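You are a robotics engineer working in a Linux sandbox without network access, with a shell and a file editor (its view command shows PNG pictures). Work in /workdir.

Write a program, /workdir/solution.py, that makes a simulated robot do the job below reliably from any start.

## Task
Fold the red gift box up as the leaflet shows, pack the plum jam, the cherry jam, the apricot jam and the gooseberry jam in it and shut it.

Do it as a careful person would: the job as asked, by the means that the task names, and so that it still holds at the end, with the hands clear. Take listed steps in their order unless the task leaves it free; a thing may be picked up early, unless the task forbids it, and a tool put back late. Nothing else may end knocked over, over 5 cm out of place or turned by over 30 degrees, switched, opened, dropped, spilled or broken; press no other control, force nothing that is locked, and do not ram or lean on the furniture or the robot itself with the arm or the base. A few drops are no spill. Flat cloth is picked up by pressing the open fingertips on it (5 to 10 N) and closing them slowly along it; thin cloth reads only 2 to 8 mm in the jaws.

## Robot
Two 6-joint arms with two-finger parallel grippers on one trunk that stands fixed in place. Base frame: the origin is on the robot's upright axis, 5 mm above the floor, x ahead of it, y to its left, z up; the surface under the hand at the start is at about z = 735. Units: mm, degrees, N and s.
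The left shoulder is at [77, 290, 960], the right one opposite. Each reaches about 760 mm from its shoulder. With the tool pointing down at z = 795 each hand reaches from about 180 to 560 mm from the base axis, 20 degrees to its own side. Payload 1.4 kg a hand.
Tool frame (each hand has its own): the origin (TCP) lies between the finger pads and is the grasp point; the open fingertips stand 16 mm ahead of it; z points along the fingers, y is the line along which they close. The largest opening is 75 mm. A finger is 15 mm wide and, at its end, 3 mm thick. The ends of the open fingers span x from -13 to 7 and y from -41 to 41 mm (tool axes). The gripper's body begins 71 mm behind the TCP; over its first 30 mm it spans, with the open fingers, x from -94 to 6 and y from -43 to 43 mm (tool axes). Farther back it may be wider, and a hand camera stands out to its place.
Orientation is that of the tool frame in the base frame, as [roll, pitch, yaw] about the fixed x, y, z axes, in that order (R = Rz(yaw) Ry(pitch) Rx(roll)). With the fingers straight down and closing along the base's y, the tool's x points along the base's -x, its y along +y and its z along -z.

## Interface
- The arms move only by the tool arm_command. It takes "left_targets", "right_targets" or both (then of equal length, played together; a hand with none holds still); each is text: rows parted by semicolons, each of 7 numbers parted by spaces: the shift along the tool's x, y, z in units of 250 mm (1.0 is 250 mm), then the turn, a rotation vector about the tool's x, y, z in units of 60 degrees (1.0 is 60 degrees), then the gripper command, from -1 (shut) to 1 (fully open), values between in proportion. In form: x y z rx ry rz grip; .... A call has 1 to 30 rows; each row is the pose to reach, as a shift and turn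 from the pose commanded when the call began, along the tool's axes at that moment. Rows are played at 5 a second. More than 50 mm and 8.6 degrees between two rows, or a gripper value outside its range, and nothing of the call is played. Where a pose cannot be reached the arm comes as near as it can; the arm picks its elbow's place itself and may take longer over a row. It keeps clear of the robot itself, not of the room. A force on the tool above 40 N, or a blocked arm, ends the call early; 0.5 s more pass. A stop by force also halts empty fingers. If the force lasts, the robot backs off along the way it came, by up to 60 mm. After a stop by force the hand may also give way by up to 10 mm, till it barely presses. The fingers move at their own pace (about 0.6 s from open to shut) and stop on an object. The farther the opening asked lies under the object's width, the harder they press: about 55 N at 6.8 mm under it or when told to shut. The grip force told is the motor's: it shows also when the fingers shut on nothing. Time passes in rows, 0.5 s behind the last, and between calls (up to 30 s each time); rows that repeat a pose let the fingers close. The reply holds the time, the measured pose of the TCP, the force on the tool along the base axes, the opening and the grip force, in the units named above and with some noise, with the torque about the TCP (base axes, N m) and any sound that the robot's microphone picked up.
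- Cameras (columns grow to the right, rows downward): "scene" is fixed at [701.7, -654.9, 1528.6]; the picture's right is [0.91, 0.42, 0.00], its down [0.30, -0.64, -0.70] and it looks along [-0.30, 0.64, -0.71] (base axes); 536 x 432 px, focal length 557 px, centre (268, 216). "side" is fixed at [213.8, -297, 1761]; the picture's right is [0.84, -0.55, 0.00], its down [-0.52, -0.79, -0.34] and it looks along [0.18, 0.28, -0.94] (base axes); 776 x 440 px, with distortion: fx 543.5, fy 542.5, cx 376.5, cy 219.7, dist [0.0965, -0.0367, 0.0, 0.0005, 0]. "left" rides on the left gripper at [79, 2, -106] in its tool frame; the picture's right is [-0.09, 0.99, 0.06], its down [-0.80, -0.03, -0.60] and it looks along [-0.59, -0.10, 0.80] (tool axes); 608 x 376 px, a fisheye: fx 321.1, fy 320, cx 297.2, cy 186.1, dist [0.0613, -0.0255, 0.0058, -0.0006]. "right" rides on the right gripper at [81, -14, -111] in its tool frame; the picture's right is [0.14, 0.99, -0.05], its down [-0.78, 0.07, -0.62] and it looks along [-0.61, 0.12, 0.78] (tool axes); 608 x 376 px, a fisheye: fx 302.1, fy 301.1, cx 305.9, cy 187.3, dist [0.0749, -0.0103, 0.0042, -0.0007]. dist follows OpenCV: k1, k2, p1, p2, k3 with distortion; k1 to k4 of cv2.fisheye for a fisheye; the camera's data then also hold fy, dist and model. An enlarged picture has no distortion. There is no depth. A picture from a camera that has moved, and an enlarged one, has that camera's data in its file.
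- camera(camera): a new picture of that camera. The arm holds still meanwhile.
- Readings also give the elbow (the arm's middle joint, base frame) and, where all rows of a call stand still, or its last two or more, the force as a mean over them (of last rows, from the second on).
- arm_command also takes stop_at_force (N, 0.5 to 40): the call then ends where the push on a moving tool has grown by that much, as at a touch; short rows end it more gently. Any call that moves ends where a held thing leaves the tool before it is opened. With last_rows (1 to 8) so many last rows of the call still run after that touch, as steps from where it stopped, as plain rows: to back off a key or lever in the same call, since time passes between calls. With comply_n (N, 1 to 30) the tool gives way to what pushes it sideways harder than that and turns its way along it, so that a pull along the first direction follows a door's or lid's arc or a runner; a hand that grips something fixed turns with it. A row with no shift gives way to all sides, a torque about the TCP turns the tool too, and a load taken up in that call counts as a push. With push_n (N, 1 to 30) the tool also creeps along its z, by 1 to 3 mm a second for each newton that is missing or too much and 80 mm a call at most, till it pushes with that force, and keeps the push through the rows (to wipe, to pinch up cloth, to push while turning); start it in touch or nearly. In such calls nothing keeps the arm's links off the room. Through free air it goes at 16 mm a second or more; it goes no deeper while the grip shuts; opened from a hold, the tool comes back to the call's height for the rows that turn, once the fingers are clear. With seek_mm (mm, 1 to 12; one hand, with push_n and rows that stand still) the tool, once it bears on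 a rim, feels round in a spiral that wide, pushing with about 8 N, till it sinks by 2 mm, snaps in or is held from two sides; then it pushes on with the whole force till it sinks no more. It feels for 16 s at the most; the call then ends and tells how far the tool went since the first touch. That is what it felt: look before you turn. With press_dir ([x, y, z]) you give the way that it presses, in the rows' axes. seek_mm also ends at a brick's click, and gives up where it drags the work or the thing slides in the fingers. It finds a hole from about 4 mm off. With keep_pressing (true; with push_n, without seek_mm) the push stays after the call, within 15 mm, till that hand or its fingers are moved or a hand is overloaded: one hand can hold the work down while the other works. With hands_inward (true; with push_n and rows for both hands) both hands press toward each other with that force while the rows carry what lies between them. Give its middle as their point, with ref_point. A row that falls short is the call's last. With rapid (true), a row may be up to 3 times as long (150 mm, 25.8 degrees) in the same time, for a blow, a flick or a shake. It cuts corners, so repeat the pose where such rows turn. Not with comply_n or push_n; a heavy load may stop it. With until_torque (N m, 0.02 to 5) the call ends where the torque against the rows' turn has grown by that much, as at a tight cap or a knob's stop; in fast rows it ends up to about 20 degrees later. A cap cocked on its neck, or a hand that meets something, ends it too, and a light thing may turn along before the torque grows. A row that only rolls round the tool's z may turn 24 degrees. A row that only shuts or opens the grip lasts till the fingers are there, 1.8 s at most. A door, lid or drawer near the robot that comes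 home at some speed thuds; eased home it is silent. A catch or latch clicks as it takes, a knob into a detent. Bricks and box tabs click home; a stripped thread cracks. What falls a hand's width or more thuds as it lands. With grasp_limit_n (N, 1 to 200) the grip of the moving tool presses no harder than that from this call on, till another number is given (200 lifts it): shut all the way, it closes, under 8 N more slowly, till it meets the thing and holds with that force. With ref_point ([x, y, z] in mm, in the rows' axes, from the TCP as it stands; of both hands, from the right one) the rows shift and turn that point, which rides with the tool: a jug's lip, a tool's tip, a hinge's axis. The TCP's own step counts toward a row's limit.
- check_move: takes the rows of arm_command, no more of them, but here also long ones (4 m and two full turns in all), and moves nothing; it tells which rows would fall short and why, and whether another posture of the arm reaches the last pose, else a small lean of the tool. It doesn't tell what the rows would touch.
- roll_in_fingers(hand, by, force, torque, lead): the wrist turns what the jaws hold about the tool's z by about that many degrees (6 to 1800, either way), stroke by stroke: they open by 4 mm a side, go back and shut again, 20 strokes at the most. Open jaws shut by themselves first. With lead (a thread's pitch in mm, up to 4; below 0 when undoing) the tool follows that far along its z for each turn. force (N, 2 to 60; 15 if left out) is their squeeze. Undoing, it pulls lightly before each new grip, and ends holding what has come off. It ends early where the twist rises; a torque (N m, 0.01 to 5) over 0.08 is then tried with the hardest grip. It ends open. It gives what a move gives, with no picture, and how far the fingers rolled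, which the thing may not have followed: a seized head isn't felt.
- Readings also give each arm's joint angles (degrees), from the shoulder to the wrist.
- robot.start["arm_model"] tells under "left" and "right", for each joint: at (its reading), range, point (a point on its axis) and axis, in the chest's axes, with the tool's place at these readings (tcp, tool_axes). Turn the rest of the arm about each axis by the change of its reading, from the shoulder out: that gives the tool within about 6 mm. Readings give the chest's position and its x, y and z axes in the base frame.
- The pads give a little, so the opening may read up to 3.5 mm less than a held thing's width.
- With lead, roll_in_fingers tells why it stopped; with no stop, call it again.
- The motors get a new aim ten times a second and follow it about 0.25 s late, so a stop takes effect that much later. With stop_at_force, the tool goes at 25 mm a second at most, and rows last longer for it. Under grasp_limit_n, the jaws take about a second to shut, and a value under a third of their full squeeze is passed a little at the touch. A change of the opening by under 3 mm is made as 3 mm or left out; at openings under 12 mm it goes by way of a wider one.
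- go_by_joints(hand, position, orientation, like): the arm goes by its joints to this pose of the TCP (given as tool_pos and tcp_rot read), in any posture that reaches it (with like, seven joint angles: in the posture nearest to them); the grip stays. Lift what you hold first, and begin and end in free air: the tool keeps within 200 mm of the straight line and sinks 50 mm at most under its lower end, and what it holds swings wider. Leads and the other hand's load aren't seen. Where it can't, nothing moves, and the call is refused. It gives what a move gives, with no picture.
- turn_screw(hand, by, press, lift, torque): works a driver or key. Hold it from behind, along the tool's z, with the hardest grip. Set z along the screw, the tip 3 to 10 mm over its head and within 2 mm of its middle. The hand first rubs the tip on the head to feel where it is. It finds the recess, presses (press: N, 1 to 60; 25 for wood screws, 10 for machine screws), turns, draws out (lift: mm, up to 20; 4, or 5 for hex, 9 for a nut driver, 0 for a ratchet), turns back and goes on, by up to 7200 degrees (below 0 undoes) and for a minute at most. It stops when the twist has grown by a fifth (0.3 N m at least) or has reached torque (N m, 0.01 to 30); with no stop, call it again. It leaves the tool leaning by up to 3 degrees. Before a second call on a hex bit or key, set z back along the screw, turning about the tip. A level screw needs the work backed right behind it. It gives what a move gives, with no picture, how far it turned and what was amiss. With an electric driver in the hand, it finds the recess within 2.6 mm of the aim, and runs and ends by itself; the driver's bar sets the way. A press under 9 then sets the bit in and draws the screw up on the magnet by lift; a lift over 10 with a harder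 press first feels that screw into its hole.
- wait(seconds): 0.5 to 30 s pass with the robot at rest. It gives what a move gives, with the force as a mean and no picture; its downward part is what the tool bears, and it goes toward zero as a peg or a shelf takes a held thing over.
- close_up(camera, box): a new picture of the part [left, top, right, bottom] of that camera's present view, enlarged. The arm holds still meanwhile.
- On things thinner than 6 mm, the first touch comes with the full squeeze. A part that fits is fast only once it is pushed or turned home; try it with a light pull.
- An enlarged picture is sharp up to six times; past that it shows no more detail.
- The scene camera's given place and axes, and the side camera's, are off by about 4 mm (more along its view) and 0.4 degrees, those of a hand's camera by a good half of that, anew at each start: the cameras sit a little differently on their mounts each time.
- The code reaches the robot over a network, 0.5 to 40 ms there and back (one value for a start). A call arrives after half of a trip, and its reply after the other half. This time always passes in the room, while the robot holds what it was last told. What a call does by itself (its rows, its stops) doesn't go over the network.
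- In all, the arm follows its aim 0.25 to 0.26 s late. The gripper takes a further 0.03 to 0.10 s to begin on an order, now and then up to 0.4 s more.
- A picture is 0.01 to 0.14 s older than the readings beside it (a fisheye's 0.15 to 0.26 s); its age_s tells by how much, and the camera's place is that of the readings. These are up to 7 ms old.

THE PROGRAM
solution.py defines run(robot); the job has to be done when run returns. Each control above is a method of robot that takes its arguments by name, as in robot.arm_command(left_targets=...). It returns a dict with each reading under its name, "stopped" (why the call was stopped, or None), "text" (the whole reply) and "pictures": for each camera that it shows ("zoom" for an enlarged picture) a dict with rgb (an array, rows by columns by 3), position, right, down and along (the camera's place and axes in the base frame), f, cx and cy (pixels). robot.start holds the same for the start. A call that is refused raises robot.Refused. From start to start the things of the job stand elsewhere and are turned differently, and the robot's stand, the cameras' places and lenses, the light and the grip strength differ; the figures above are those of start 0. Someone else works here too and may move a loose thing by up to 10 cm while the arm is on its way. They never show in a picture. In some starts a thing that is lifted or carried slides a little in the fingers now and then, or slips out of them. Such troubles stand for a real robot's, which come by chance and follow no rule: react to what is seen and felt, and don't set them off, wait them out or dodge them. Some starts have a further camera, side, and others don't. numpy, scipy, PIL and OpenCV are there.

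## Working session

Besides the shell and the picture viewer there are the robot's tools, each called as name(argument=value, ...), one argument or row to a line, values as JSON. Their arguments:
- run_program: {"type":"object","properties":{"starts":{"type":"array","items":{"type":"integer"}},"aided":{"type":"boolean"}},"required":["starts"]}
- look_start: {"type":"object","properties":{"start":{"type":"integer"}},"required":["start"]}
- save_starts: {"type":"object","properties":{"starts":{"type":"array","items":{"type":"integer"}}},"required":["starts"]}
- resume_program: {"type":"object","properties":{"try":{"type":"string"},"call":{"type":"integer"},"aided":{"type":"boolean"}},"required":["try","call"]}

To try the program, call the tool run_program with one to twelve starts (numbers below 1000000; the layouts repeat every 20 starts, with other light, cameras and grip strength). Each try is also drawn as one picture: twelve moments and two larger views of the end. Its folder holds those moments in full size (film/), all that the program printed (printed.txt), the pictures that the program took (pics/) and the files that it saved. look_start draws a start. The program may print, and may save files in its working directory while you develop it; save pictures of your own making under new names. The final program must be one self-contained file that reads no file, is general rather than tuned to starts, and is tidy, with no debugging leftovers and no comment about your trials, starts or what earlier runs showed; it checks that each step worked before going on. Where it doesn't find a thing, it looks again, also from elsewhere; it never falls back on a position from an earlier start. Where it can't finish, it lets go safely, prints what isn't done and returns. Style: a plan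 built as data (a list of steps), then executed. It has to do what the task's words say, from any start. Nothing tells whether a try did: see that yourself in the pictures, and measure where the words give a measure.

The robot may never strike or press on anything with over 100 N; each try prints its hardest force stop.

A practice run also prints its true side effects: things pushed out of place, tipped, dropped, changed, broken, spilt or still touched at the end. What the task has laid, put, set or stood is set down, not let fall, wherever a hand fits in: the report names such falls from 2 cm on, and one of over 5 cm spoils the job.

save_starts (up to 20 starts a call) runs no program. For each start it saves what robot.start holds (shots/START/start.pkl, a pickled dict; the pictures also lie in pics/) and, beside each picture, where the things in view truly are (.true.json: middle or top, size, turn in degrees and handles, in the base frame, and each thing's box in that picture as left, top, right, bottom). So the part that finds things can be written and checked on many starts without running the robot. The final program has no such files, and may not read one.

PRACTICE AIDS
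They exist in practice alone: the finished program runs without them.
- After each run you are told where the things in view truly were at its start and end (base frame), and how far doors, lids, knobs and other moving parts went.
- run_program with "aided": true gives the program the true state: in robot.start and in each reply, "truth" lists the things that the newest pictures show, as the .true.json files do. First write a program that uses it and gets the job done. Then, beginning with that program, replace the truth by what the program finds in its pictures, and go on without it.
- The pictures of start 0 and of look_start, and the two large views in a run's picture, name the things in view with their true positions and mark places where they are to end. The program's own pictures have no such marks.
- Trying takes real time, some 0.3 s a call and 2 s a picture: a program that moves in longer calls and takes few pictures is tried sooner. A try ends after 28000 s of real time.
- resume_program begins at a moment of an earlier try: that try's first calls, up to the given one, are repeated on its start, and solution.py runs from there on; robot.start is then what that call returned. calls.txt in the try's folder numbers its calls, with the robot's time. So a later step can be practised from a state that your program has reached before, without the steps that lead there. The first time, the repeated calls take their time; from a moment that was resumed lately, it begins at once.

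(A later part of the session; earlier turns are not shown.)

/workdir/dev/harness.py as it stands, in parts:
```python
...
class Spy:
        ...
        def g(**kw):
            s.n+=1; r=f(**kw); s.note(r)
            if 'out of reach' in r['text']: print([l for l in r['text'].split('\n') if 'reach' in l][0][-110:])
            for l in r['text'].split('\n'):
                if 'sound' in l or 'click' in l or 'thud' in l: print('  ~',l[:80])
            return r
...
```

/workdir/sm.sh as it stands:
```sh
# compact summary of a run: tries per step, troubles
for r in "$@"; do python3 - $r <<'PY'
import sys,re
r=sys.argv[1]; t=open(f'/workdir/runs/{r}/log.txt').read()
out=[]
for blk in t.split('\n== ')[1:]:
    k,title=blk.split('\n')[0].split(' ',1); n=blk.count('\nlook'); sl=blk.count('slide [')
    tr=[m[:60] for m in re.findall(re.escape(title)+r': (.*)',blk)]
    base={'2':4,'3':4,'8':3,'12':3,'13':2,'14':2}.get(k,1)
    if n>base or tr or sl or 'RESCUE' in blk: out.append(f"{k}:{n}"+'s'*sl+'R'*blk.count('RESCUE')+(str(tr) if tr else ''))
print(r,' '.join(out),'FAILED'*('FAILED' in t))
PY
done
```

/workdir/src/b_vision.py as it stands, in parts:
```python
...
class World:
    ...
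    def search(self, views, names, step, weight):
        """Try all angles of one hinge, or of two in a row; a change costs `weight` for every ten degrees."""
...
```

run_program(
  starts=[23,25,28,30,32,39,33,34],
  aided=true,
)

```text
start 23: the program ran to its end; ended at 2466 s after 1360 calls; force stops 1, the hardest at 75 N; side effects: none; picture: runs/080_start23/film.png
truly, at the start (base frame, mm): red gift box middle [318.0, -25.0, 735.0], turned -178.0 degrees; plum jam middle [503.0, -66.0, 760.0], turned 106.0 degrees; red gift box inside top [318.0, -27.0, 736.0], turned -178.0 degrees; cherry jam middle [516.0, -2.0, 760.0], turned 153.0 degrees; apricot jam middle [513.0, -160.0, 760.0], turned 97.0 degrees; gooseberry jam middle [510.0, 77.0, 760.0], turned 51.0 degrees; red gift box front wall middle [315.0, 77.0, 735.0], turned to -0.0 degrees (shut 90.0, open 0.0); red gift box wall top middle [314.0, 106.0, 735.0], turned to -0.0 degrees (shut 90.0, open 0.0); red gift box inner wall middle [313.0, 135.0, 735.0], turned to -0.0 degrees (shut 90.0, open 0.0); red gift box left front ear middle [432.0, 81.0, 735.0], turned to -0.0 degrees (shut 90.0, open 0.0); red gift box right front ear middle [198.0, 74.0, 735.0], turned to -0.0 degrees (shut 90.0, open 0.0); red gift box left side middle [435.0, -21.0, 735.0], turned to 0.0 degrees (shut 90.0, open 0.0); red gift box back wall middle [321.0, -127.0, 735.0], turned to -0.0 degrees (shut 90.0, open 0.0); red gift box lid middle [324.0, -224.0, 735.0], turned to 0.0 degrees (shut 90.0, open 0.0); red gift box right side middle [201.0, -28.0, 735.0], turned to 0.0 degrees (shut 90.0, open 0.0); red gift box right back ear middle [204.0, -130.0, 735.0], turned to 0.0 degrees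 (shut 90.0, open 0.0)
truly, at the end (base frame, mm): red gift box middle [371.0, -24.0, 735.0], turned -175.0 degrees; plum jam middle [338.0, -62.0, 755.0], turned 120.0 degrees; red gift box inside top [371.0, -26.0, 736.0], turned -175.0 degrees; cherry jam middle [395.0, -50.0, 755.0], turned 102.0 degrees; apricot jam middle [334.0, -8.0, 755.0], turned -143.0 degrees; gooseberry jam middle [397.0, 10.0, 755.0], turned -37.0 degrees; red gift box right back ear middle [315.0, -103.0, 761.0], turned to 89.4 degrees (shut 90.0, open 0.0); red gift box back wall middle [378.0, -102.0, 761.0], turned to 87.5 degrees (shut 90.0, open 0.0); red gift box left back ear middle [440.0, -92.0, 760.0], turned to 89.7 degrees (shut 90.0, open 0.0); red gift box wall top middle [365.0, 49.0, 786.0], turned to 91.4 degrees (shut 90.0, open 0.0); red gift box front wall middle [364.0, 52.0, 761.0], turned to 89.4 degrees (shut 90.0, open 0.0); red gift box right front ear middle [303.0, 44.0, 761.0], turned to 89.6 degrees (shut 90.0, open 0.0); red gift box inner wall middle [365.0, 45.0, 761.0], turned to 87.8 degrees (shut 90.0, open 0.0)
truly, parts that move: red gift box front wall turns from 90 (shut) to 0 (open) degrees: -0 at the start, -1.6 to 90.7 on the way, 89.4 at the end; red gift box wall top turns from 90 (shut) to 0 (open) degrees: -0 at the start, -0.2 to 97.3 on the way, 91.4 at the end; red gift box inner wall turns from 90 (shut) to 0 (open) degrees: -0 at the start, -0 to 108.7 on the way, 87.8 at the end; red gift box left front ear turns from 90 (shut) to 0 (open) degrees: -0 at the start, -9 to 142.1 on the way, 89.6 at the end; red gift box right front ear turns from 90 (shut) to 0 (open) degrees: -0 at the start, -20.5 to 141 on the way, 89.6 at the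 end; red gift box left side turns from 90 (shut) to 0 (open) degrees: 0 at the start, 0 to 139 on the way, 89.8 at the end; red gift box back wall turns from 90 (shut) to 0 (open) degrees: -0 at the start, -1.2 to 90.8 on the way, 87.5 at the end; red gift box lid turns from 90 (shut) to 0 (open) degrees: 0 at the start, -0.1 to 91.5 on the way, 91.5 at the end
True 23:12:59 2197s []

start 25: the program ran to its end; ended at 2258 s after 1248 calls; force stops 0; side effects: none; picture: runs/080_start25/film.png
truly, at the start (base frame, mm): red gift box middle [335.0, -51.0, 740.0], turned -171.0 degrees; plum jam middle [555.0, -185.0, 765.0], turned -77.0 degrees; red gift box inside top [336.0, -53.0, 741.0], turned -171.0 degrees; cherry jam middle [538.0, -4.0, 765.0], turned 11.0 degrees; apricot jam middle [529.0, 65.0, 765.0], turned -166.0 degrees; gooseberry jam middle [531.0, -124.0, 765.0], turned -52.0 degrees; red gift box wall top middle [314.0, 78.0, 740.0], turned to -0.0 degrees (shut 90.0, open 0.0); red gift box inner wall middle [309.0, 106.0, 740.0], turned to -0.0 degrees (shut 90.0, open 0.0); red gift box lid middle [368.0, -248.0, 740.0], turned to 0.0 degrees (shut 90.0, open 0.0); red gift box front wall middle [319.0, 50.0, 740.0], turned to -0.0 degrees (shut 90.0, open 0.0); red gift box back wall middle [352.0, -152.0, 740.0], turned to -0.0 degrees (shut 90.0, open 0.0); red gift box left lid wing middle [474.0, -233.0, 740.0], turned to 0.0 degrees (shut 90.0, open 0.0); red gift box lid flap middle [383.0, -339.0, 740.0], turned to 0.0 degrees (shut 90.0, open 0.0); red gift box left front ear middle [434.0, 69.0, 740.0], turned to -0.0 degrees (shut 90.0, open 0.0); red gift box right lid wing middle [264.0, -268.0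, 740.0], turned to 0.0 degrees (shut 90.0, open 0.0); red gift box right front ear middle [203.0, 31.0, 740.0], turned to -0.0 degrees (shut 90.0, open 0.0)
truly, at the end (base frame, mm): red gift box middle [374.0, 13.0, 740.0], turned 174.0 degrees; plum jam middle [332.0, -20.0, 760.0], turned -46.0 degrees; red gift box inside top [374.0, 12.0, 741.0], turned 174.0 degrees; cherry jam middle [395.0, -8.0, 760.0], turned -44.0 degrees; apricot jam middle [335.0, 47.0, 760.0], turned 107.0 degrees; gooseberry jam middle [406.0, 33.0, 760.0], turned -12.0 degrees; red gift box right front ear middle [319.0, 93.0, 766.0], turned to 89.6 degrees (shut 90.0, open 0.0); red gift box wall top middle [381.0, 86.0, 791.0], turned to 86.9 degrees (shut 90.0, open 0.0); red gift box front wall middle [381.0, 90.0, 765.0], turned to 89.4 degrees (shut 90.0, open 0.0); red gift box inner wall middle [381.0, 83.0, 766.0], turned to 92.2 degrees (shut 90.0, open 0.0); red gift box lid flap middle [380.0, 78.0, 773.0], turned to 88.2 degrees (shut 90.0, open 0.0); red gift box back wall middle [366.0, -64.0, 765.0], turned to 87.5 degrees (shut 90.0, open 0.0); red gift box left front ear middle [443.0, 80.0, 766.0], turned to 89.6 degrees (shut 90.0, open 0.0); red gift box right back ear middle [303.0, -54.0, 766.0], turned to 89.5 degrees (shut 90.0, open 0.0); red gift box left back ear middle [429.0, -66.0, 766.0], turned to 89.4 degrees (shut 90.0, open 0.0)
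truly, parts that move: red gift box wall top turns from 90 (shut) to 0 (open) degrees: -0 at the start, -0.3 to 90.3 on the way, 86.9 at the end; red gift box inner wall turns from 90 (shut) to 0 (open) degrees: -0 at the start, -0.1 to 122.7 on the way, 92.2 at the end; red gift box lid turns from 90 (shut) to 0 (open) degrees: 0 at the start, -0.1 to 91.3 on the way, 91.3 at the end; red gift box front wall turns from 90 (shut) to 0 (open) degrees: -0 at the start, -2.2 to 92.5 on the way, 89.4 at the end; red gift box back wall turns from 90 (shut) to 0 (open) degrees: -0 at the start, -0.6 to 90.8 on the way, 87.5 at the end; red gift box left lid wing turns from 90 (shut) to 0 (open) degrees: 0 at the start, 0 to 172 on the way, 98.4 at the end; red gift box lid flap turns from 90 (shut) to 0 (open) degrees: 0 at the start, 0 to 113.3 on the way, 88.2 at the end; red gift box left front ear turns from 90 (shut) to 0 (open) degrees: -0 at the start, -13.3 to 138.3 on the way, 89.6 at the end
True 23:09:42 1963s []

start 28: the program ran to its end; ended at 2444 s after 1351 calls; force stops 0; side effects: none; picture: runs/080_start28/film.png
truly, at the start (base frame, mm): red gift box middle [399.0, -92.0, 742.0], turned 175.0 degrees; plum jam middle [629.0, -99.0, 768.0], turned -72.0 degrees; red gift box inside top [399.0, -93.0, 743.0], turned 175.0 degrees; cherry jam middle [613.0, -22.0, 768.0], turned 74.0 degrees; apricot jam middle [638.0, 81.0, 768.0], turned -4.0 degrees; gooseberry jam middle [634.0, -171.0, 768.0], turned -20.0 degrees; red gift box back wall middle [390.0, -194.0, 742.0], turned to -0.0 degrees (shut 90.0, open 0.0); red gift box right back ear middle [274.0, -183.0, 742.0], turned to 0.0 degrees (shut 90.0, open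 0.0); red gift box right lid wing middle [275.0, -284.0, 742.0], turned to 0.0 degrees (shut 90.0, open 0.0); red gift box lid middle [382.0, -290.0, 742.0], turned to 0.0 degrees (shut 90.0, open 0.0); red gift box right side middle [282.0, -81.0, 742.0], turned to 0.0 degrees (shut 90.0, open 0.0); red gift box right front ear middle [292.0, 21.0, 742.0], turned to -0.0 degrees (shut 90.0, open 0.0); red gift box lid flap middle [374.0, -382.0, 742.0], turned to 0.0 degrees (shut 90.0, open 0.0); red gift box left back ear middle [507.0, -203.0, 742.0], turned to 0.0 degrees (shut 90.0, open 0.0); red gift box left lid wing middle [488.0, -303.0, 742.0], turned to 0.0 degrees (shut 90.0, open 0.0); red gift box inner wall middle [413.0, 67.0, 742.0], turned to -0.0 degrees (shut 90.0, open 0.0)
truly, at the end (base frame, mm): red gift box middle [375.0, 15.0, 742.0], turned 168.0 degrees; plum jam middle [332.0, -14.0, 763.0], turned -44.0 degrees; red gift box inside top [375.0, 13.0, 743.0], turned 168.0 degrees; cherry jam middle [399.0, -22.0, 763.0], turned 26.0 degrees; apricot jam middle [344.0, 52.0, 763.0], turned -99.0 degrees; gooseberry jam middle [407.0, 27.0, 763.0], turned 27.0 degrees; red gift box right front ear middle [330.0, 100.0, 767.0], turned to 89.6 degrees (shut 90.0, open 0.0); red gift box wall top middle [391.0, 87.0, 793.0], turned to 85.2 degrees (shut 90.0, open 0.0); red gift box front wall middle [391.0, 90.0, 768.0], turned to 89.5 degrees (shut 90.0, open 0.0); red gift box inner wall middle [390.0, 83.0, 768.0], turned to 94.0 degrees (shut 90.0, open 0.0); red gift box lid flap middle [389.0, 79.0, 772.0], turned to 87.3 degrees (shut 90.0, open 0.0); red gift box back wall middle [359.0, -61.0, 768.0], turned to 87.6 degrees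 (shut 90.0, open 0.0); red gift box left back ear middle [422.0, -70.0, 768.0], turned to 89.4 degrees (shut 90.0, open 0.0); red gift box left front ear middle [452.0, 74.0, 768.0], turned to 89.6 degrees (shut 90.0, open 0.0); red gift box right back ear middle [299.0, -44.0, 767.0], turned to 89.5 degrees (shut 90.0, open 0.0); red gift box right side middle [286.0, 34.0, 768.0], turned to 89.9 degrees (shut 90.0, open 0.0)
truly, parts that move: red gift box back wall turns from 90 (shut) to 0 (open) degrees: -0 at the start, -1.2 to 90.8 on the way, 87.6 at the end; red gift box right back ear turns from 90 (shut) to 0 (open) degrees: 0 at the start, -14.8 to 172 on the way, 89.5 at the end; red gift box right lid wing turns from 90 (shut) to 0 (open) degrees: 0 at the start, 0 to 172 on the way, 98.2 at the end; red gift box lid turns from 90 (shut) to 0 (open) degrees: 0 at the start, -0.2 to 92.4 on the way, 92.4 at the end; red gift box right side turns from 90 (shut) to 0 (open) degrees: 0 at the start, 0 to 141.7 on the way, 89.9 at the end; red gift box right front ear turns from 90 (shut) to 0 (open) degrees: -0 at the start, -14.8 to 136.3 on the way, 89.6 at the end; red gift box lid flap turns from 90 (shut) to 0 (open) degrees: 0 at the start, 0 to 110.9 on the way, 87.3 at the end; red gift box left back ear turns from 90 (shut) to 0 (open) degrees: 0 at the start, -8.6 to 172 on the way, 89.4 at the end
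True 23:11:34 2113s []

start 30: the program ran to its end; ended at 2073 s after 1186 calls; force stops 0; side effects: none; picture: runs/080_start30/film.png
truly, at the start (base frame, mm): red gift box middle [323.0, -49.0, 747.0], turned 166.0 degrees; plum jam middle [550.0, -84.0, 772.0], turned 155.0 degrees; red gift box inside top [323.0, -51.0, 749.0], turned 166.0 degrees; cherry jam middle [560.0, -159.0, 772.0], turned -177.0 degrees; apricot jam middle [551.0, -11.0, 772.0], turned -4.0 degrees; gooseberry jam middle [545.0, 73.0, 772.0], turned 148.0 degrees; red gift box inner wall middle [363.0, 105.0, 747.0], turned to -0.0 degrees (shut 90.0, open 0.0); red gift box wall top middle [356.0, 78.0, 747.0], turned to -0.0 degrees (shut 90.0, open 0.0); red gift box left back ear middle [411.0, -177.0, 747.0], turned to 0.0 degrees (shut 90.0, open 0.0); red gift box back wall middle [298.0, -148.0, 747.0], turned to -0.0 degrees (shut 90.0, open 0.0); red gift box front wall middle [349.0, 50.0, 747.0], turned to -0.0 degrees (shut 90.0, open 0.0); red gift box right front ear middle [235.0, 79.0, 747.0], turned to -0.0 degrees (shut 90.0, open 0.0); red gift box left lid wing middle [376.0, -272.0, 747.0], turned to 0.0 degrees (shut 90.0, open 0.0); red gift box lid middle [274.0, -242.0, 747.0], turned to -0.0 degrees (shut 90.0, open 0.0); red gift box left side middle [437.0, -78.0, 747.0], turned to 0.0 degrees (shut 90.0, open 0.0); red gift box right side middle [210.0, -20.0, 747.0], turned to 0.0 degrees (shut 90.0, open 0.0)
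truly, at the end (base frame, mm): red gift box middle [361.0, 14.0, 747.0], turned 174.0 degrees; plum jam middle [319.0, -19.0, 768.0], turned 133.0 degrees; red gift box inside top [361.0, 13.0, 749.0], turned 174.0 degrees; cherry jam middle [385.0, -19.0, 768.0], turned -82.0 degrees; apricot jam middle [321.0, 33.0, 768.0], turned 92.0 degrees; gooseberry jam middle [392.0, 43.0, 768.0], turned 90.0 degrees; red gift box right front ear middle [307.0, 94.0, 773.0], turned to 89.6 degrees (shut 90.0, open 0.0); red gift box wall top middle [369.0, 87.0, 799.0], turned to 88.0 degrees (shut 90.0, open 0.0); red gift box front wall middle [369.0, 91.0, 773.0], turned to 89.4 degrees (shut 90.0, open 0.0); red gift box inner wall middle [368.0, 84.0, 774.0], turned to 91.2 degrees (shut 90.0, open 0.0); red gift box lid flap middle [368.0, 79.0, 778.0], turned to 87.6 degrees (shut 90.0, open 0.0); red gift box left front ear middle [431.0, 81.0, 773.0], turned to 89.6 degrees (shut 90.0, open 0.0); red gift box back wall middle [353.0, -63.0, 773.0], turned to 87.5 degrees (shut 90.0, open 0.0); red gift box right back ear middle [290.0, -52.0, 773.0], turned to 89.4 degrees (shut 90.0, open 0.0); red gift box left back ear middle [416.0, -66.0, 773.0], turned to 89.4 degrees (shut 90.0, open 0.0)
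truly, parts that move: red gift box inner wall turns from 90 (shut) to 0 (open) degrees: -0 at the start, -0 to 120.9 on the way, 91.2 at the end; red gift box wall top turns from 90 (shut) to 0 (open) degrees: -0 at the start, -0.3 to 89.6 on the way, 88 at the end; red gift box left back ear turns from 90 (shut) to 0 (open) degrees: 0 at the start, -13.4 to 172 on the way, 89.4 at the end; red gift box back wall turns from 90 (shut) to 0 (open) degrees: -0 at the start, -0.4 to 90.8 on the way, 87.5 at the end; red gift box front wall turns from 90 (shut) to 0 (open) degrees: -0 at the start, -1.1 to 92.2 on the way, 89.4 at the end; red gift box right front ear turns from 90 (shut) to 0 (open) degrees: -0 at the start, -19 to 136.6 on the way, 89.6 at the end; red gift box left lid wing turns from 90 (shut) to 0 (open) degrees: 0 at the start, 0 to 172 on the way, 98.2 at the end; red gift box lid turns from 90 (shut) to 0 (open) degrees: -0 at the start, -0.1 to 92.1 on the way, 92.1 at the end
True 23:06:59 1837s []

start 32: the program ran to its end; ended at 2091 s after 1148 calls; force stops 0; side effects: none; picture: runs/080_start32/film.png
truly, at the start (base frame, mm): red gift box middle [312.0, -80.0, 744.0], turned 164.0 degrees; plum jam middle [515.0, 226.0, 770.0], turned 143.0 degrees; red gift box inside top [312.0, -82.0, 746.0], turned 164.0 degrees; cherry jam middle [502.0, 5.0, 770.0], turned 158.0 degrees; apricot jam middle [504.0, -70.0, 770.0], turned -103.0 degrees; gooseberry jam middle [518.0, 103.0, 770.0], turned 71.0 degrees; red gift box back wall middle [285.0, -179.0, 744.0], turned to -0.0 degrees (shut 90.0, open 0.0); red gift box inner wall middle [355.0, 74.0, 744.0], turned to -0.0 degrees (shut 90.0, open 0.0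); red gift box left side middle [425.0, -112.0, 744.0], turned to 0.0 degrees (shut 90.0, open 0.0); red gift box wall top middle [348.0, 46.0, 744.0], turned to -0.0 degrees (shut 90.0, open 0.0); red gift box right side middle [199.0, -48.0, 744.0], turned to 0.0 degrees (shut 90.0, open 0.0); red gift box left back ear middle [397.0, -210.0, 744.0], turned to 0.0 degrees (shut 90.0, open 0.0); red gift box front wall middle [340.0, 18.0, 744.0], turned to -0.0 degrees (shut 90.0, open 0.0); red gift box right back ear middle [172.0, -146.0, 744.0], turned to 0.0 degrees (shut 90.0, open 0.0); red gift box lid middle [258.0, -272.0, 744.0], turned to -0.0 degrees (shut 90.0, open 0.0); red gift box right front ear middle [227.0, 50.0, 744.0], turned to -0.0 degrees (shut 90.0, open 0.0)
truly, at the end (base frame, mm): red gift box middle [363.0, -30.0, 744.0], turned 167.0 degrees; plum jam middle [322.0, -48.0, 765.0], turned -5.0 degrees; red gift box inside top [362.0, -32.0, 746.0], turned 167.0 degrees; cherry jam middle [385.0, -58.0, 765.0], turned 54.0 degrees; apricot jam middle [328.0, -1.0, 765.0], turned -38.0 degrees; gooseberry jam middle [399.0, -1.0, 765.0], turned -21.0 degrees; red gift box back wall middle [346.0, -106.0, 770.0], turned to 87.6 degrees (shut 90.0, open 0.0); red gift box left back ear middle [408.0, -115.0, 770.0], turned to 89.4 degrees (shut 90.0, open 0.0); red gift box right back ear middle [285.0, -88.0, 770.0], turned to 89.4 degrees (shut 90.0, open 0.0); red gift box right front ear middle [318.0, 55.0, 770.0], turned to 89.6 degrees (shut 90.0, open 0.0); red gift box wall top middle [379.0, 42.0, 795.0], turned to 89.9 degrees (shut 90.0, open 0.0); red gift box lid middle [361.0, -37.0, 794.0], turned to 93.3 degrees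 (shut 90.0, open 0.0); red gift box front wall middle [380.0, 45.0, 770.0], turned to 89.4 degrees (shut 90.0, open 0.0)
truly, parts that move: red gift box back wall turns from 90 (shut) to 0 (open) degrees: -0 at the start, -0.9 to 90.8 on the way, 87.6 at the end; red gift box inner wall turns from 90 (shut) to 0 (open) degrees: -0 at the start, -0 to 122.7 on the way, 89.3 at the end; red gift box left side turns from 90 (shut) to 0 (open) degrees: 0 at the start, 0 to 139.5 on the way, 89.6 at the end; red gift box wall top turns from 90 (shut) to 0 (open) degrees: -0 at the start, -0.2 to 91.4 on the way, 89.9 at the end; red gift box right side turns from 90 (shut) to 0 (open) degrees: 0 at the start, 0 to 141.9 on the way, 89.4 at the end; red gift box left back ear turns from 90 (shut) to 0 (open) degrees: 0 at the start, -10.1 to 172 on the way, 89.4 at the end; red gift box front wall turns from 90 (shut) to 0 (open) degrees: -0 at the start, -1.1 to 93 on the way, 89.4 at the end; red gift box right back ear turns from 90 (shut) to 0 (open) degrees: 0 at the start, -15.8 to 172 on the way, 89.4 at the end
True 23:07:39 1839s []

start 39: the program ran to its end; ended at 2342 s after 1287 calls; force stops 0; side effects: none; picture: runs/080_start39/film.png
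truly, at the start (base frame, mm): red gift box middle [297.0, -62.0, 746.0], turned -179.0 degrees; plum jam middle [498.0, -173.0, 773.0], turned 39.0 degrees; red gift box inside top [297.0, -64.0, 748.0], turned -179.0 degrees; cherry jam middle [522.0, -250.0, 773.0], turned -131.0 degrees; apricot jam middle [538.0, -32.0, 773.0], turned -43.0 degrees; gooseberry jam middle [518.0, -101.0, 773.0], turned -26.0 degrees; red gift box lid middle [299.0, -262.0, 746.0], turned to 0.0 degrees (shut 90.0, open 0.0); red gift box lid flap middle [300.0, -354.0, 746.0], turned to 0.0 degrees (shut 90.0, open 0.0); red gift box right lid wing middle [193.0, -266.0, 746.0], turned to 0.0 degrees (shut 90.0, open 0.0); red gift box back wall middle [298.0, -165.0, 746.0], turned to -0.0 degrees (shut 90.0, open 0.0); red gift box wall top middle [296.0, 69.0, 746.0], turned to -0.0 degrees (shut 90.0, open 0.0); red gift box front wall middle [296.0, 40.0, 746.0], turned to -0.0 degrees (shut 90.0, open 0.0); red gift box inner wall middle [295.0, 97.0, 746.0], turned to -0.0 degrees (shut 90.0, open 0.0); red gift box left lid wing middle [406.0, -264.0, 746.0], turned to 0.0 degrees (shut 90.0, open 0.0); red gift box right front ear middle [179.0, 39.0, 746.0], turned to -0.0 degrees (shut 90.0, open 0.0); red gift box right back ear middle [181.0, -165.0, 746.0], turned to 0.0 degrees (shut 90.0, open 0.0)
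truly, at the end (base frame, mm): red gift box middle [366.0, -54.0, 746.0], turned -180.0 degrees; plum jam middle [332.0, -89.0, 768.0], turned 62.0 degrees; red gift box inside top [366.0, -56.0, 748.0], turned -180.0 degrees; cherry jam middle [402.0, -89.0, 768.0], turned 31.0 degrees; apricot jam middle [326.0, -42.0, 768.0], turned -14.0 degrees; gooseberry jam middle [387.0, -20.0, 768.0], turned -72.0 degrees; red gift box right back ear middle [303.0, -128.0, 772.0], turned to 89.4 degrees (shut 90.0, open 0.0); red gift box back wall middle [366.0, -132.0, 772.0], turned to 87.5 degrees (shut 90.0, open 0.0); red gift box left back ear middle [430.0, -127.0, 772.0], turned to 89.5 degrees (shut 90.0, open 0.0); red gift box lid middle [366.0, -61.0, 798.0], turned to 92.0 degrees (shut 90.0, open 0.0); red gift box right lid wing middle [282.0, -58.0, 778.0], turned to 98.1 degrees (shut 90.0, open 0.0); red gift box right side middle [274.0, -54.0, 772.0], turned to 89.4 degrees (shut 90.0, open 0.0); jam board middle [526.0, -121.0, 749.0], turned -95.0 degrees
truly, parts that move: red gift box lid turns from 90 (shut) to 0 (open) degrees: 0 at the start, -0.1 to 92 on the way, 92 at the end; red gift box lid flap turns from 90 (shut) to 0 (open) degrees: 0 at the start, 0 to 102.2 on the way, 87.7 at the end; red gift box right lid wing turns from 90 (shut) to 0 (open) degrees: 0 at the start, 0 to 172 on the way, 98.1 at the end; red gift box back wall turns from 90 (shut) to 0 (open) degrees: -0 at the start, -1.8 to 90.8 on the way, 87.5 at the end; red gift box wall top turns from 90 (shut) to 0 (open) degrees: -0 at the start, -0.2 to 84.1 on the way, 81.6 at the end; red gift box front wall turns from 90 (shut) to 0 (open) degrees: -0 at the start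, -1.3 to 92.4 on the way, 89.5 at the end; red gift box inner wall turns from 90 (shut) to 0 (open) degrees: -0 at the start, -0 to 125.1 on the way, 97.5 at the end; red gift box left lid wing turns from 90 (shut) to 0 (open) degrees: 0 at the start, 0 to 172 on the way, 98.1 at the end
True 23:11:57 2112s []

start 33: the program ran to its end; ended at 2312 s after 1311 calls; force stops 0; side effects: none; picture: runs/080_start33/film.png
truly, at the start (base frame, mm): red gift box middle [421.0, -75.0, 748.0], turned 154.0 degrees; plum jam middle [645.0, -130.0, 775.0], turned -76.0 degrees; red gift box inside top [421.0, -77.0, 750.0], turned 154.0 degrees; cherry jam middle [621.0, -183.0, 775.0], turned -26.0 degrees; apricot jam middle [591.0, -260.0, 775.0], turned -44.0 degrees; gooseberry jam middle [670.0, -44.0, 775.0], turned 114.0 degrees; red gift box lid middle [333.0, -254.0, 748.0], turned to -0.0 degrees (shut 90.0, open 0.0); red gift box right side middle [316.0, -24.0, 748.0], turned to 0.0 degrees (shut 90.0, open 0.0); red gift box right lid wing middle [237.0, -210.0, 748.0], turned to 0.0 degrees (shut 90.0, open 0.0); red gift box lid flap middle [293.0, -337.0, 748.0], turned to 0.0 degrees (shut 90.0, open 0.0); red gift box back wall middle [376.0, -167.0, 748.0], turned to -0.0 degrees (shut 90.0, open 0.0); red gift box right front ear middle [362.0, 68.0, 748.0], turned to -0.0 degrees (shut 90.0, open 0.0); red gift box right back ear middle [271.0, -115.0, 748.0], turned to 0.0 degrees (shut 90.0, open 0.0); red gift box left lid wing middle [428.0, -304.0, 748.0], turned to 0.0 degrees (shut 90.0, open 0.0); red gift box left back ear middle [481.0, -218.0, 748.0], turned to 0.0 degrees (shut 90.0, open 0.0); red gift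 box front wall middle [466.0, 16.0, 748.0], turned to -0.0 degrees (shut 90.0, open 0.0)
truly, at the end (base frame, mm): red gift box middle [361.0, 10.0, 748.0], turned 174.0 degrees; plum jam middle [322.0, -19.0, 771.0], turned -111.0 degrees; red gift box inside top [360.0, 8.0, 750.0], turned 174.0 degrees; cherry jam middle [389.0, -26.0, 771.0], turned 121.0 degrees; apricot jam middle [324.0, 32.0, 771.0], turned 18.0 degrees; gooseberry jam middle [394.0, 32.0, 771.0], turned 165.0 degrees; red gift box right front ear middle [307.0, 90.0, 774.0], turned to 89.6 degrees (shut 90.0, open 0.0); red gift box wall top middle [369.0, 83.0, 800.0], turned to 88.1 degrees (shut 90.0, open 0.0); red gift box front wall middle [369.0, 86.0, 774.0], turned to 89.4 degrees (shut 90.0, open 0.0); red gift box inner wall middle [368.0, 79.0, 775.0], turned to 91.1 degrees (shut 90.0, open 0.0); red gift box lid flap middle [368.0, 75.0, 774.0], turned to 85.5 degrees (shut 90.0, open 0.0); red gift box back wall middle [352.0, -67.0, 774.0], turned to 87.7 degrees (shut 90.0, open 0.0); red gift box right back ear middle [290.0, -56.0, 774.0], turned to 89.5 degrees (shut 90.0, open 0.0); red gift box left back ear middle [415.0, -70.0, 774.0], turned to 89.5 degrees (shut 90.0, open 0.0); red gift box left front ear middle [431.0, 76.0, 774.0], turned to 89.6 degrees (shut 90.0, open 0.0)
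truly, parts that move: red gift box lid turns from 90 (shut) to 0 (open) degrees: -0 at the start, -0.1 to 94.2 on the way, 94.2 at the end; red gift box right side turns from 90 (shut) to 0 (open) degrees: 0 at the start, 0 to 143.5 on the way, 89.6 at the end; red gift box right lid wing turns from 90 (shut) to 0 (open) degrees: 0 at the start, 0 to 172 on the way, 98.4 at the end; red gift box lid flap turns from 90 (shut) to 0 (open) degrees: 0 at the start, 0 to 99.4 on the way, 85.5 at the end; red gift box back wall turns from 90 (shut) to 0 (open) degrees: -0 at the start, -0.6 to 90.8 on the way, 87.7 at the end; red gift box right front ear turns from 90 (shut) to 0 (open) degrees: -0 at the start, -20.2 to 138 on the way, 89.6 at the end; red gift box right back ear turns from 90 (shut) to 0 (open) degrees: 0 at the start, -20.1 to 172 on the way, 89.5 at the end; red gift box left lid wing turns from 90 (shut) to 0 (open) degrees: 0 at the start, 0 to 172 on the way, 98.4 at the end
True 23:09:29 2001s []

start 34: the program ran to its end; ended at 2704 s after 1463 calls; force stops 0; side effects: none; picture: runs/080_start34/film.png
truly, at the start (base frame, mm): red gift box middle [258.0, 101.0, 735.0], turned 176.0 degrees; plum jam middle [521.0, 6.0, 763.0], turned 99.0 degrees; red gift box inside top [257.0, 100.0, 737.0], turned 176.0 degrees; cherry jam middle [492.0, 224.0, 763.0], turned 63.0 degrees; apricot jam middle [514.0, 139.0, 763.0], turned -86.0 degrees; gooseberry jam middle [504.0, 81.0, 763.0], turned -111.0 degrees; red gift box back wall middle [250.0, -1.0, 735.0], turned to -0.0 degrees (shut 90.0, open 0.0); red gift box lid middle [243.0, -98.0, 735.0], turned to 0.0 degrees (shut 90.0, open 0.0); red gift box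 left back ear middle [367.0, -9.0, 735.0], turned to 0.0 degrees (shut 90.0, open 0.0); red gift box left lid wing middle [349.0, -108.0, 735.0], turned to 0.0 degrees (shut 90.0, open 0.0); red gift box wall top middle [267.0, 232.0, 735.0], turned to -0.0 degrees (shut 90.0, open 0.0); red gift box inner wall middle [269.0, 260.0, 735.0], turned to -0.0 degrees (shut 90.0, open 0.0); red gift box front wall middle [265.0, 203.0, 735.0], turned to -0.0 degrees (shut 90.0, open 0.0); red gift box left front ear middle [382.0, 195.0, 735.0], turned to -0.0 degrees (shut 90.0, open 0.0); red gift box right back ear middle [134.0, 8.0, 735.0], turned to 0.0 degrees (shut 90.0, open 0.0); red gift box right lid wing middle [137.0, -93.0, 735.0], turned to 0.0 degrees (shut 90.0, open 0.0)
truly, at the end (base frame, mm): red gift box middle [365.0, -17.0, 735.0], turned 172.0 degrees; plum jam middle [328.0, -32.0, 757.0], turned 74.0 degrees; red gift box inside top [365.0, -19.0, 737.0], turned 172.0 degrees; cherry jam middle [387.0, -42.0, 757.0], turned -3.0 degrees; apricot jam middle [332.0, 25.0, 757.0], turned -135.0 degrees; gooseberry jam middle [400.0, 13.0, 757.0], turned 154.0 degrees; red gift box back wall middle [355.0, -94.0, 761.0], turned to 88.4 degrees (shut 90.0, open 0.0); red gift box right back ear middle [293.0, -82.0, 761.0], turned to 89.5 degrees (shut 90.0, open 0.0); red gift box left back ear middle [418.0, -99.0, 761.0], turned to 89.8 degrees (shut 90.0, open 0.0); red gift box right front ear middle [313.0, 64.0, 761.0], turned to 89.6 degrees (shut 90.0, open 0.0); red gift box wall top middle [375.0, 55.0, 787.0], turned to 87.8 degrees (shut 90.0, open 0.0); red gift box front wall middle [376.0, 59.0, 761.0], turned to 89.4 degrees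 (shut 90.0, open 0.0); jam board middle [506.0, 124.0, 738.0], turned -87.0 degrees; red gift box inner wall middle [375.0, 52.0, 762.0], turned to 91.4 degrees (shut 90.0, open 0.0); red gift box lid flap middle [374.0, 48.0, 760.0], turned to 86.2 degrees (shut 90.0, open 0.0)
truly, parts that move: red gift box back wall turns from 90 (shut) to 0 (open) degrees: -0 at the start, -0.8 to 90.8 on the way, 88.4 at the end; red gift box lid turns from 90 (shut) to 0 (open) degrees: 0 at the start, -0.1 to 93.6 on the way, 93.6 at the end; red gift box left back ear turns from 90 (shut) to 0 (open) degrees: 0 at the start, -12.7 to 172 on the way, 89.8 at the end; red gift box left lid wing turns from 90 (shut) to 0 (open) degrees: 0 at the start, 0 to 172 on the way, 98.2 at the end; red gift box wall top turns from 90 (shut) to 0 (open) degrees: -0 at the start, -0.1 to 87.9 on the way, 87.8 at the end; red gift box inner wall turns from 90 (shut) to 0 (open) degrees: -0 at the start, -0 to 110.4 on the way, 91.4 at the end; red gift box front wall turns from 90 (shut) to 0 (open) degrees: -0 at the start, -0.7 to 91.7 on the way, 89.4 at the end; red gift box left front ear turns from 90 (shut) to 0 (open) degrees: -0 at the start, -12.7 to 140.2 on the way, 89.6 at the end
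True 23:15:57 2354s []
```

```bash
cd /workdir && sh sm.sh $(cd runs; ls -d 080_*); grep -ah "^look" runs/080_*/log.txt | sed -E 's/.* s /s /' | grep -E "[+-][0-9]{2}|s 0\.[0-7]" | cut -c1-100 | tr '\n' ';'
```

```text
080_start23 2:5s 3:5ss 9:3['the left arm stopped: stopped in row 2 (left hand): the forc'] 13:3 14:4ss 17:2['the right arm stopped: stopped in row 7 (right hand): the he'] 20:2 
080_start25 2:6ss 3:5s 14:4s 16:2 
080_start28 2:5s 3:5 9:2['the creases are still too stiff'] 14:6ss 17:2 18:2 
080_start30 2:5s 3:4['the left arm stopped: stopped in row 1 (left hand): the arm '] 14:3s 17:2['not all of the jams are in sight', "the cherry jam isn't in sight"] 
080_start32 2:5ss 3:5s 9:2['the creases are still too stiff'] 13:3s 
080_start33 2:6ss 13:3s 14:3s 16:4['the right arm stopped: stopped in row 6 (right hand): the he', 'the right arm stopped: stopped in row 5 (right hand): the he'] 19:2 
080_start34 1:0['not all of the jams are in sight'] 2:6ss 3:6ss 14:3s 19:8s['the gooseberry jam has moved', 'the gooseberry jam has moved', 'the gooseberry jam has moved', 'the gooseberry jam has moved'] 
080_start39 2:5s 3:5s 9:2['the creases are still too stiff'] 13:3s 14:3s 20:4s 
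s 0.70 p0.4/0.5 lid+4 LW+5 ;s 0.73 p0.5/0.5 lid+8 flap-6 LW+5 ;s 0.75 p0.4/0.2 flap-17 LBE+8 LW-8 RBE+8 RW+4 ;s 0.94 p1.4/-0.3 flap-6 LBE+8 LW+25 RBE+8 ;s 0.86 p2.5/0.1 flap-5 LBE+8 LW-18 RBE+8 RW-16 ;s 0.94 p2.1/0.3 flap-15 LBE+8 LW-26 RBE+8 RW-4 ;s 0.88 p1.1/0.1 flap-16 LBE+10 LW+19 RBE+10 RW-16 ;s 0.83 p1.5/0.1 flap-16 LBE+8 LW-6 RBE+10 RW-14 ;s 0.85 p1.4/0.3 flap+3 LBE+10 LW+25 RBE+10 ;s 0.89 p1.4/0.5 flap-17 LBE+8 LW-30 RBE+8 RW+3 ;
```

View /workdir/runs/080_start23/film.png

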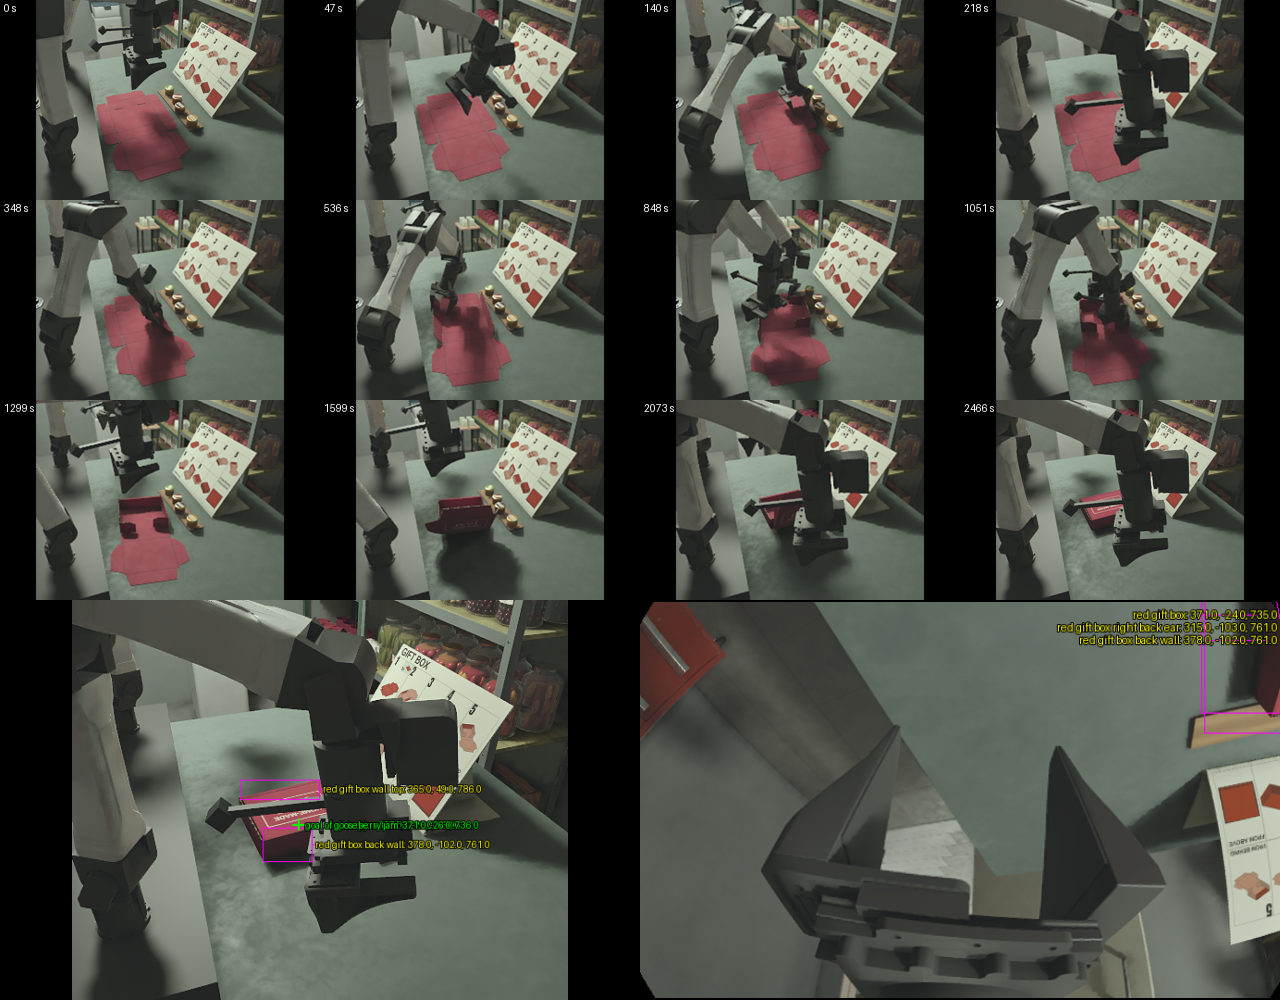

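```bash
cd /workdir && blk(){ awk "/^== $2 /,/^cpu/" runs/$1/log.txt | cut -c1-${3:-700}; }; blk 080_start23 9 1500; blk 080_start34 19 200; blk 080_start34 1; blk 080_start30 16 200;  blk 080_start30 17 200
```

```text
== 9 roll the front wall over till it locks
:  l(-44,118,79 g50)|: front=78 top=43 LS=82 LFE=87 RS=85 RFE=88 l(-45,62,79 g50)|: front=90 top=62 inner=25 LS=84 LFE=99 RFE=96 l(-45,79,28 g48)|: top=66 inner=45 LS=86 LFE=95 RS=86 RFE=95 l(-44,78,29 g37)|: top=93 inner=53 LS=90 LFE=92 RS=90 RFE=92 l(-45,78,28 g22)|: front=89 top=97 inner=62 LFE=90 RFE=90 l(-46,78,27 g16)|: front=90 top=81 inner=83 LS=89 RS=89 l(-45,71,34 g14)|: top=80 inner=86 l(71,73,71 g14)|: front=89 inner=87 l(71,74,69 g13)|: inner=88 LS=88 RS=88 l(72,75,67 g13)|:  l(71,76,64 g13)|: top=79 l(71,77,62 g13)|: inner=89 l(69,79,57 g13)|roll the front wall over till it locks: the left arm stopped: stopped in row 2 (left hand): the force on the tool passed its limit at 75 N (the readings are from after the stop); the commanded pose is now the measured one

look box=348,-49,-8 front=52 top=54 inner=51 LS=83 LFE=84 RS=86 RFE=84 s 0.89 p0.3/-0.1 
:  l(-45,87,71 g50)|: front=57 RS=85 RFE=85 l(-44,63,69 g50)|: front=84 top=53 inner=58 LS=84 LFE=89 RFE=89 l(-47,81,21 g47)|: front=87 top=64 inner=69 LS=86 RS=86 l(-47,78,14 g38)|: front=88 top=74 inner=84 LS=88 LFE=90 RS=88 RFE=90 l(-47,77,15 g23)|: front=90 top=70 inner=109 l(-47,79,17 g10)|:  l(-47,75,23 g11)|:  l(70,72,63 g10)|:  l(69,72,62 g10)|:  l(70,72,61 g10)|:  l(69,72,59 g10)|: inner=108 l(68,73,58 g10)|:  l(67,73,56 g10)|14:  l(67,74,55 g14)|9:  l(67,73,55 g10)|13:  l(67,74,54 g13)|6: inner=109 l(67,73,53 g10)|16: inner=108 l(67,75,55 g16)|10:  l(67,73,54 g10)|
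look front=52 top=52 inner=62 LS=85 LFE=84 RS=86 RFE=84 s 0.87 p0.2/-0.2 inner-3 
:  l(-46,84,70 g50)|: front=60 top=50 inner=61 LFE=86 RS=85 RFE=85 l(-46,56,62 g50)|: front=74 inner=62 LS=87 LFE=100 RS=87 RFE=96 l(-46,84,23 g48)|: front=84 top=56 inner=80 LS=89 LFE=89 RS=89 RFE=89 l(-47,79,14 g37)|: front=88 top=70 inner=92 LFE=90 RFE=90 l(-48,77,13 g21)|: front=90 top=73 inner=106 LS=88 RS=88 l(-47,79,16 g10)|: top=78 inner=102 LS=89 RS=89 l(-47,75,23 g10)|  ~ heard: click, click
: top=80 inner=100 l(69,72,64 g10)|:  l(69,73,61 g10)|:  l(69,73,60 g10)|: top=85 inner=96 l(69,72,58 g10)|: top=90 inner=91 l(68,72,56 g10)|: inner=90 l(68,72,55 g10)|
look front=89 top=91 inner=88 LS=90 RS=90 s 0.91 p0.7/-0.1 
cpu 10 [ck 691 9]
== 19 pack the gooseberry jam
slide [361. -15.  -6.]: |: box=365,45,-1 inner=96 l(0,71,29 g9)|: box=366,19,-3 l(-1,71,29 g9)|: box=366,-9,-5 l(-1,70,29 g9)|
look box=366,-10,-5 top=83 lid=19 s 0.92 p1.0/-0.3 
pack the gooseberry jam: the gooseberry jam has moved

look  s 0.92 p1.0/-0.4 
jars 6 a[0, -1, 0] p[0, -1, 0] c[-1, -1, 0] g[0, -1, -1]L
pack the gooseberry jam: the gooseberry jam has moved

look  s 0.92 p1.0/-0.4 
jars 6 a[-1, -1, 0] c[-1, -1, 0] p[0, -1, 0] g[-1, -1, -1]L
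pack the gooseberry jam: the gooseberry jam has moved

look  s 0.92 p1.0/-0.4 
jars 6 a[0, -1, 0] p[0, 0, -1] c[0, -1, 0] g[-1, 0, -1]L
spot left [10.9  0.1 -1.5] down: box=366,-15,-8 inner=97 l(-3,168,2 g40)|
look  s 0.93 p0.8/0.4 
jars 6 a[1, 0, 0] c[-1, 0, 0] p[1, -1, 0] g[1, -1, 1]L
spot left [ 0.5 -1.8  0.8] down:  l(-1,157,8 g39)|
look  s 0.92 p0.8/0.4 
jars 6 a[0, 0, 0] c[-1, 0, -1] g[1, -1, 0] p[1, 0, 1]
pack the gooseberry jam: the gooseberry jam has moved

look  s 0.93 p0.8/0.4 
jars 6 g[1, -1, 0] a[1, 1, -2] c[-1, 0, 0] p[0, -1, 1]
spot left [ 0.7 -0.2 -0.2] down:  l(29,30,9 g40)|
look  s 0.92 p0.8/0.4 
jars 4 g[0, -1, -1] a[-1, -1, 0] c[-1, -1, -1] p[0, -1, 0]
cpu 44 [ck 1420 19]
== 1 find the jams
jars 12 c[1, -1, -2] p[0, -2, -2] g[0, -1, -1]
find the jams: not all of the jams are in sight
jars 12 c[2, -1, -2] p[0, -2, -2] a[0, -1, -2] g[-1, -1, -2]
board [-172.  -32.] [149.6  34.3] [300.0, 62.0, 8.0]
cpu 34 [ck 108 1]
== 16 pack the plum jam
spot right [ 1.5 -0.1  0.5] down: box=360,20,-6 RBE=95 r(-31,-29,3 g40)|
look box=360,21,-6 s 0.93 p1.4/0.6 
jars 6 a[0, 1, 0] c[0, -1, -1] g[0, 1, 0] p[-2, -1, 0]
cpu 7 [ck 944 16]
== 17 pack the cherry jam
spot right [ 2.   0.  -0.7] down:  r(26,-28,3 g40)|
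look box=361,21,-6 s 0.93 p2.0/0.6 
jars 5 a[2, 0, -2] g[0, 0, -1]
jars 9 g[1, 0, 0] a[1, 0, -1] p[-1, -1, -1]
pack the cherry jam: not all of the jams are in sight
pack the cherry jam: the cherry jam isn't in sight

look  s 0.93 p2.0/0.6 
jars 4 g[-1, 0, 0] a[-1, -1, -1]
jars 9 g[1, 0, -1] a[0, 0, -1] p[0, 2, 0] c[-1, 1, 0]
cpu 27 [ck 1063 17]
```

```bash
cd /workdir && python3 - <<'EOF'
import glob,re
for f in sorted(glob.glob('runs/07[2-9]*/log.txt')+glob.glob('runs/08*/log.txt')):
    t=open(f).read()
    m=re.search(r'\n== 9 .*?\ncpu',t,re.S)
    if not m: continue
    for a in m[0].split('\nlook')[:-1]:
        P=re.findall(r' l\((-?\d+),(-?\d+),(-?\d+) g(\d+)\)',a)
        if len(P)<6: continue
        print(f[5:16],' '.join('%s/%s'%(p[2],p[3]) for p in P[2:13]),'click'*('click' in a),'stiff'*('stiff' in a),'STOP'*('stopped' in a))
EOF
grep -a "jars \|^== 1[6-9]" runs/080_start34/log.txt | head -12; grep -al "the hardest at" runs/*/*.txt | head -3; ls runs/080_start34 | grep -v "pkl$"
```

```text
072_start2/ 24/47 29/38 38/26 42/22  stiff 
072_start2/ 25/48 22/37 25/27 25/20 28/11 66/10 64/10 63/10 61/10 59/10 55/10 click  
072_start7/ 21/47 26/37 29/26 29/20 34/12 70/11 62/11 61/11 59/11 58/11 52/11   
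072_start7/ 23/48 14/36 14/23 14/9 23/10 63/9 61/9 60/9 58/10 56/10 51/10 click  
075_start0/ 27/47 32/36 35/26 37/22  stiff 
075_start0/ 24/47 19/36 19/24 19/11 26/11 65/11 64/11 63/10 62/11 60/11 56/11   
075_start0/ 26/48 16/37 16/22 17/10 27/10 65/10 64/10 63/10 62/10 60/10 56/10 click  
075_start11 27/47 29/36 33/25 35/20 39/12 76/11 69/8 66/8 64/8 63/8 59/8 click  
075_start29 27/47 28/37 32/25 33/20 37/12 74/11 66/10 63/8 62/8 61/8 57/8 click  
075_start4/ 30/47 32/36 36/27 38/23  stiff 
075_start4/ 26/48 18/37 20/21 20/10 27/10 67/9 66/9 65/9 63/10 61/10 57/10 click  
075_start7/ 25/47 22/38 23/22 23/10 25/10 62/10 61/10 60/10 59/10 57/10 52/10   
077_start17 25/47 25/37 19/22 20/10 25/10 64/10 64/10 63/10 63/10 60/10 56/10 click  
077_start21 30/47 32/38 36/29 36/24 41/16 77/12 75/11 67/11 66/8 63/8 59/8 click  
077_start31 28/47 31/37 35/26 37/21  stiff 
077_start31 25/48 18/38 21/25 21/15 24/10 65/10 64/10 63/10 61/10 59/10 53/10 click  
077_start33 28/47 29/38 33/28 35/24 40/15 76/11 70/11 65/11 66/8 62/8 58/8 click  
077_start34 28/47 28/38 27/22 28/16 32/16 70/15 68/15 66/15 63/15 60/15 58/14   
077_start34 47/46 47/38 47/24 49/13  stiff 
077_start34 47/46 47/38 45/24 41/14  stiff 
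077_start34 26/48 18/38 17/24 18/10 24/10 65/10 62/10 61/10 59/10 57/10 55/10   
077_start34 26/48 18/38 17/23 18/10 24/10 64/10 61/10 60/10 58/10 56/10 54/10 click  
077_start35 27/47 26/38 25/22 24/10 26/10 66/10 65/10 64/9 62/9 60/9 56/9 click  
080_start23 28/48 29/37 28/22 27/16 34/14 71/14 69/13 67/13 64/13 62/13 57/13   STOP
080_start23 21/47 14/38 15/23 17/10 23/11 63/10 62/10 61/10 59/10 58/10 56/10   
080_start23 23/48 14/37 13/21 16/10 23/10 64/10 61/10 60/10 58/10 56/10 55/10 click  
080_start25 25/47 28/36 31/28 33/24 38/14 74/12 71/11 63/11 64/8 60/8 57/8 click  
080_start28 27/47 29/38 34/28 36/24  stiff 
080_start28 25/47 17/37 20/26 20/10 23/10 64/10 65/10 61/10 59/10 57/10 53/10 click  
080_start30 27/47 28/37 27/22 27/10 29/10 67/10 64/10 63/9 62/9 60/10 55/10 click  
080_start32 28/47 31/37 36/26 38/21  stiff 
080_start32 19/47 15/37 16/24 17/10 24/10 65/10 64/10 65/10 63/10 62/10 57/10 click  
080_start33 29/47 29/39 33/26 33/20 36/11 73/11 65/11 66/8 63/8 62/8 58/8 click  
080_start34 28/47 28/38 24/23 24/12 27/10 64/10 63/10 62/10 60/10 58/10 56/10   
080_start39 26/47 29/35 33/29 35/26  stiff 
080_start39 24/48 17/38 19/24 20/10 23/9 63/9 62/9 61/9 59/9 56/10 53/10 click  
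jars 12 c[1, -1, -2] p[0, -2, -2] g[0, -1, -1]
jars 12 c[2, -1, -2] p[0, -2, -2] a[0, -1, -2] g[-1, -1, -2]
== 16 pack the plum jam
jars 6 c[1, 0, -1] p[0, 0, 0] a[1, 0, -1] g[0, 0, -1]L
== 17 pack the cherry jam
jars 6 c[0, -1, 1] p[0, 0, 0] a[0, -1, -2] g[0, -1, -1]L
== 18 pack the apricot jam
jars 6 a[0, -1, 0] p[-1, 0, -1] c[0, -1, 0] g[1, -2, -2]L
== 19 pack the gooseberry jam
jars 6 a[0, -1, 0] p[0, -1, 0] c[-1, -1, 0] g[0, -1, -1]L
jars 6 a[-1, -1, 0] c[-1, -1, 0] p[0, -1, 0] g[-1, -1, -1]L
jars 6 a[0, -1, 0] p[0, 0, -1] c[0, -1, 0] g[-1, 0, -1]L
calls.txt
film
film.png
log.txt
pics
printed.txt
solution.py
```

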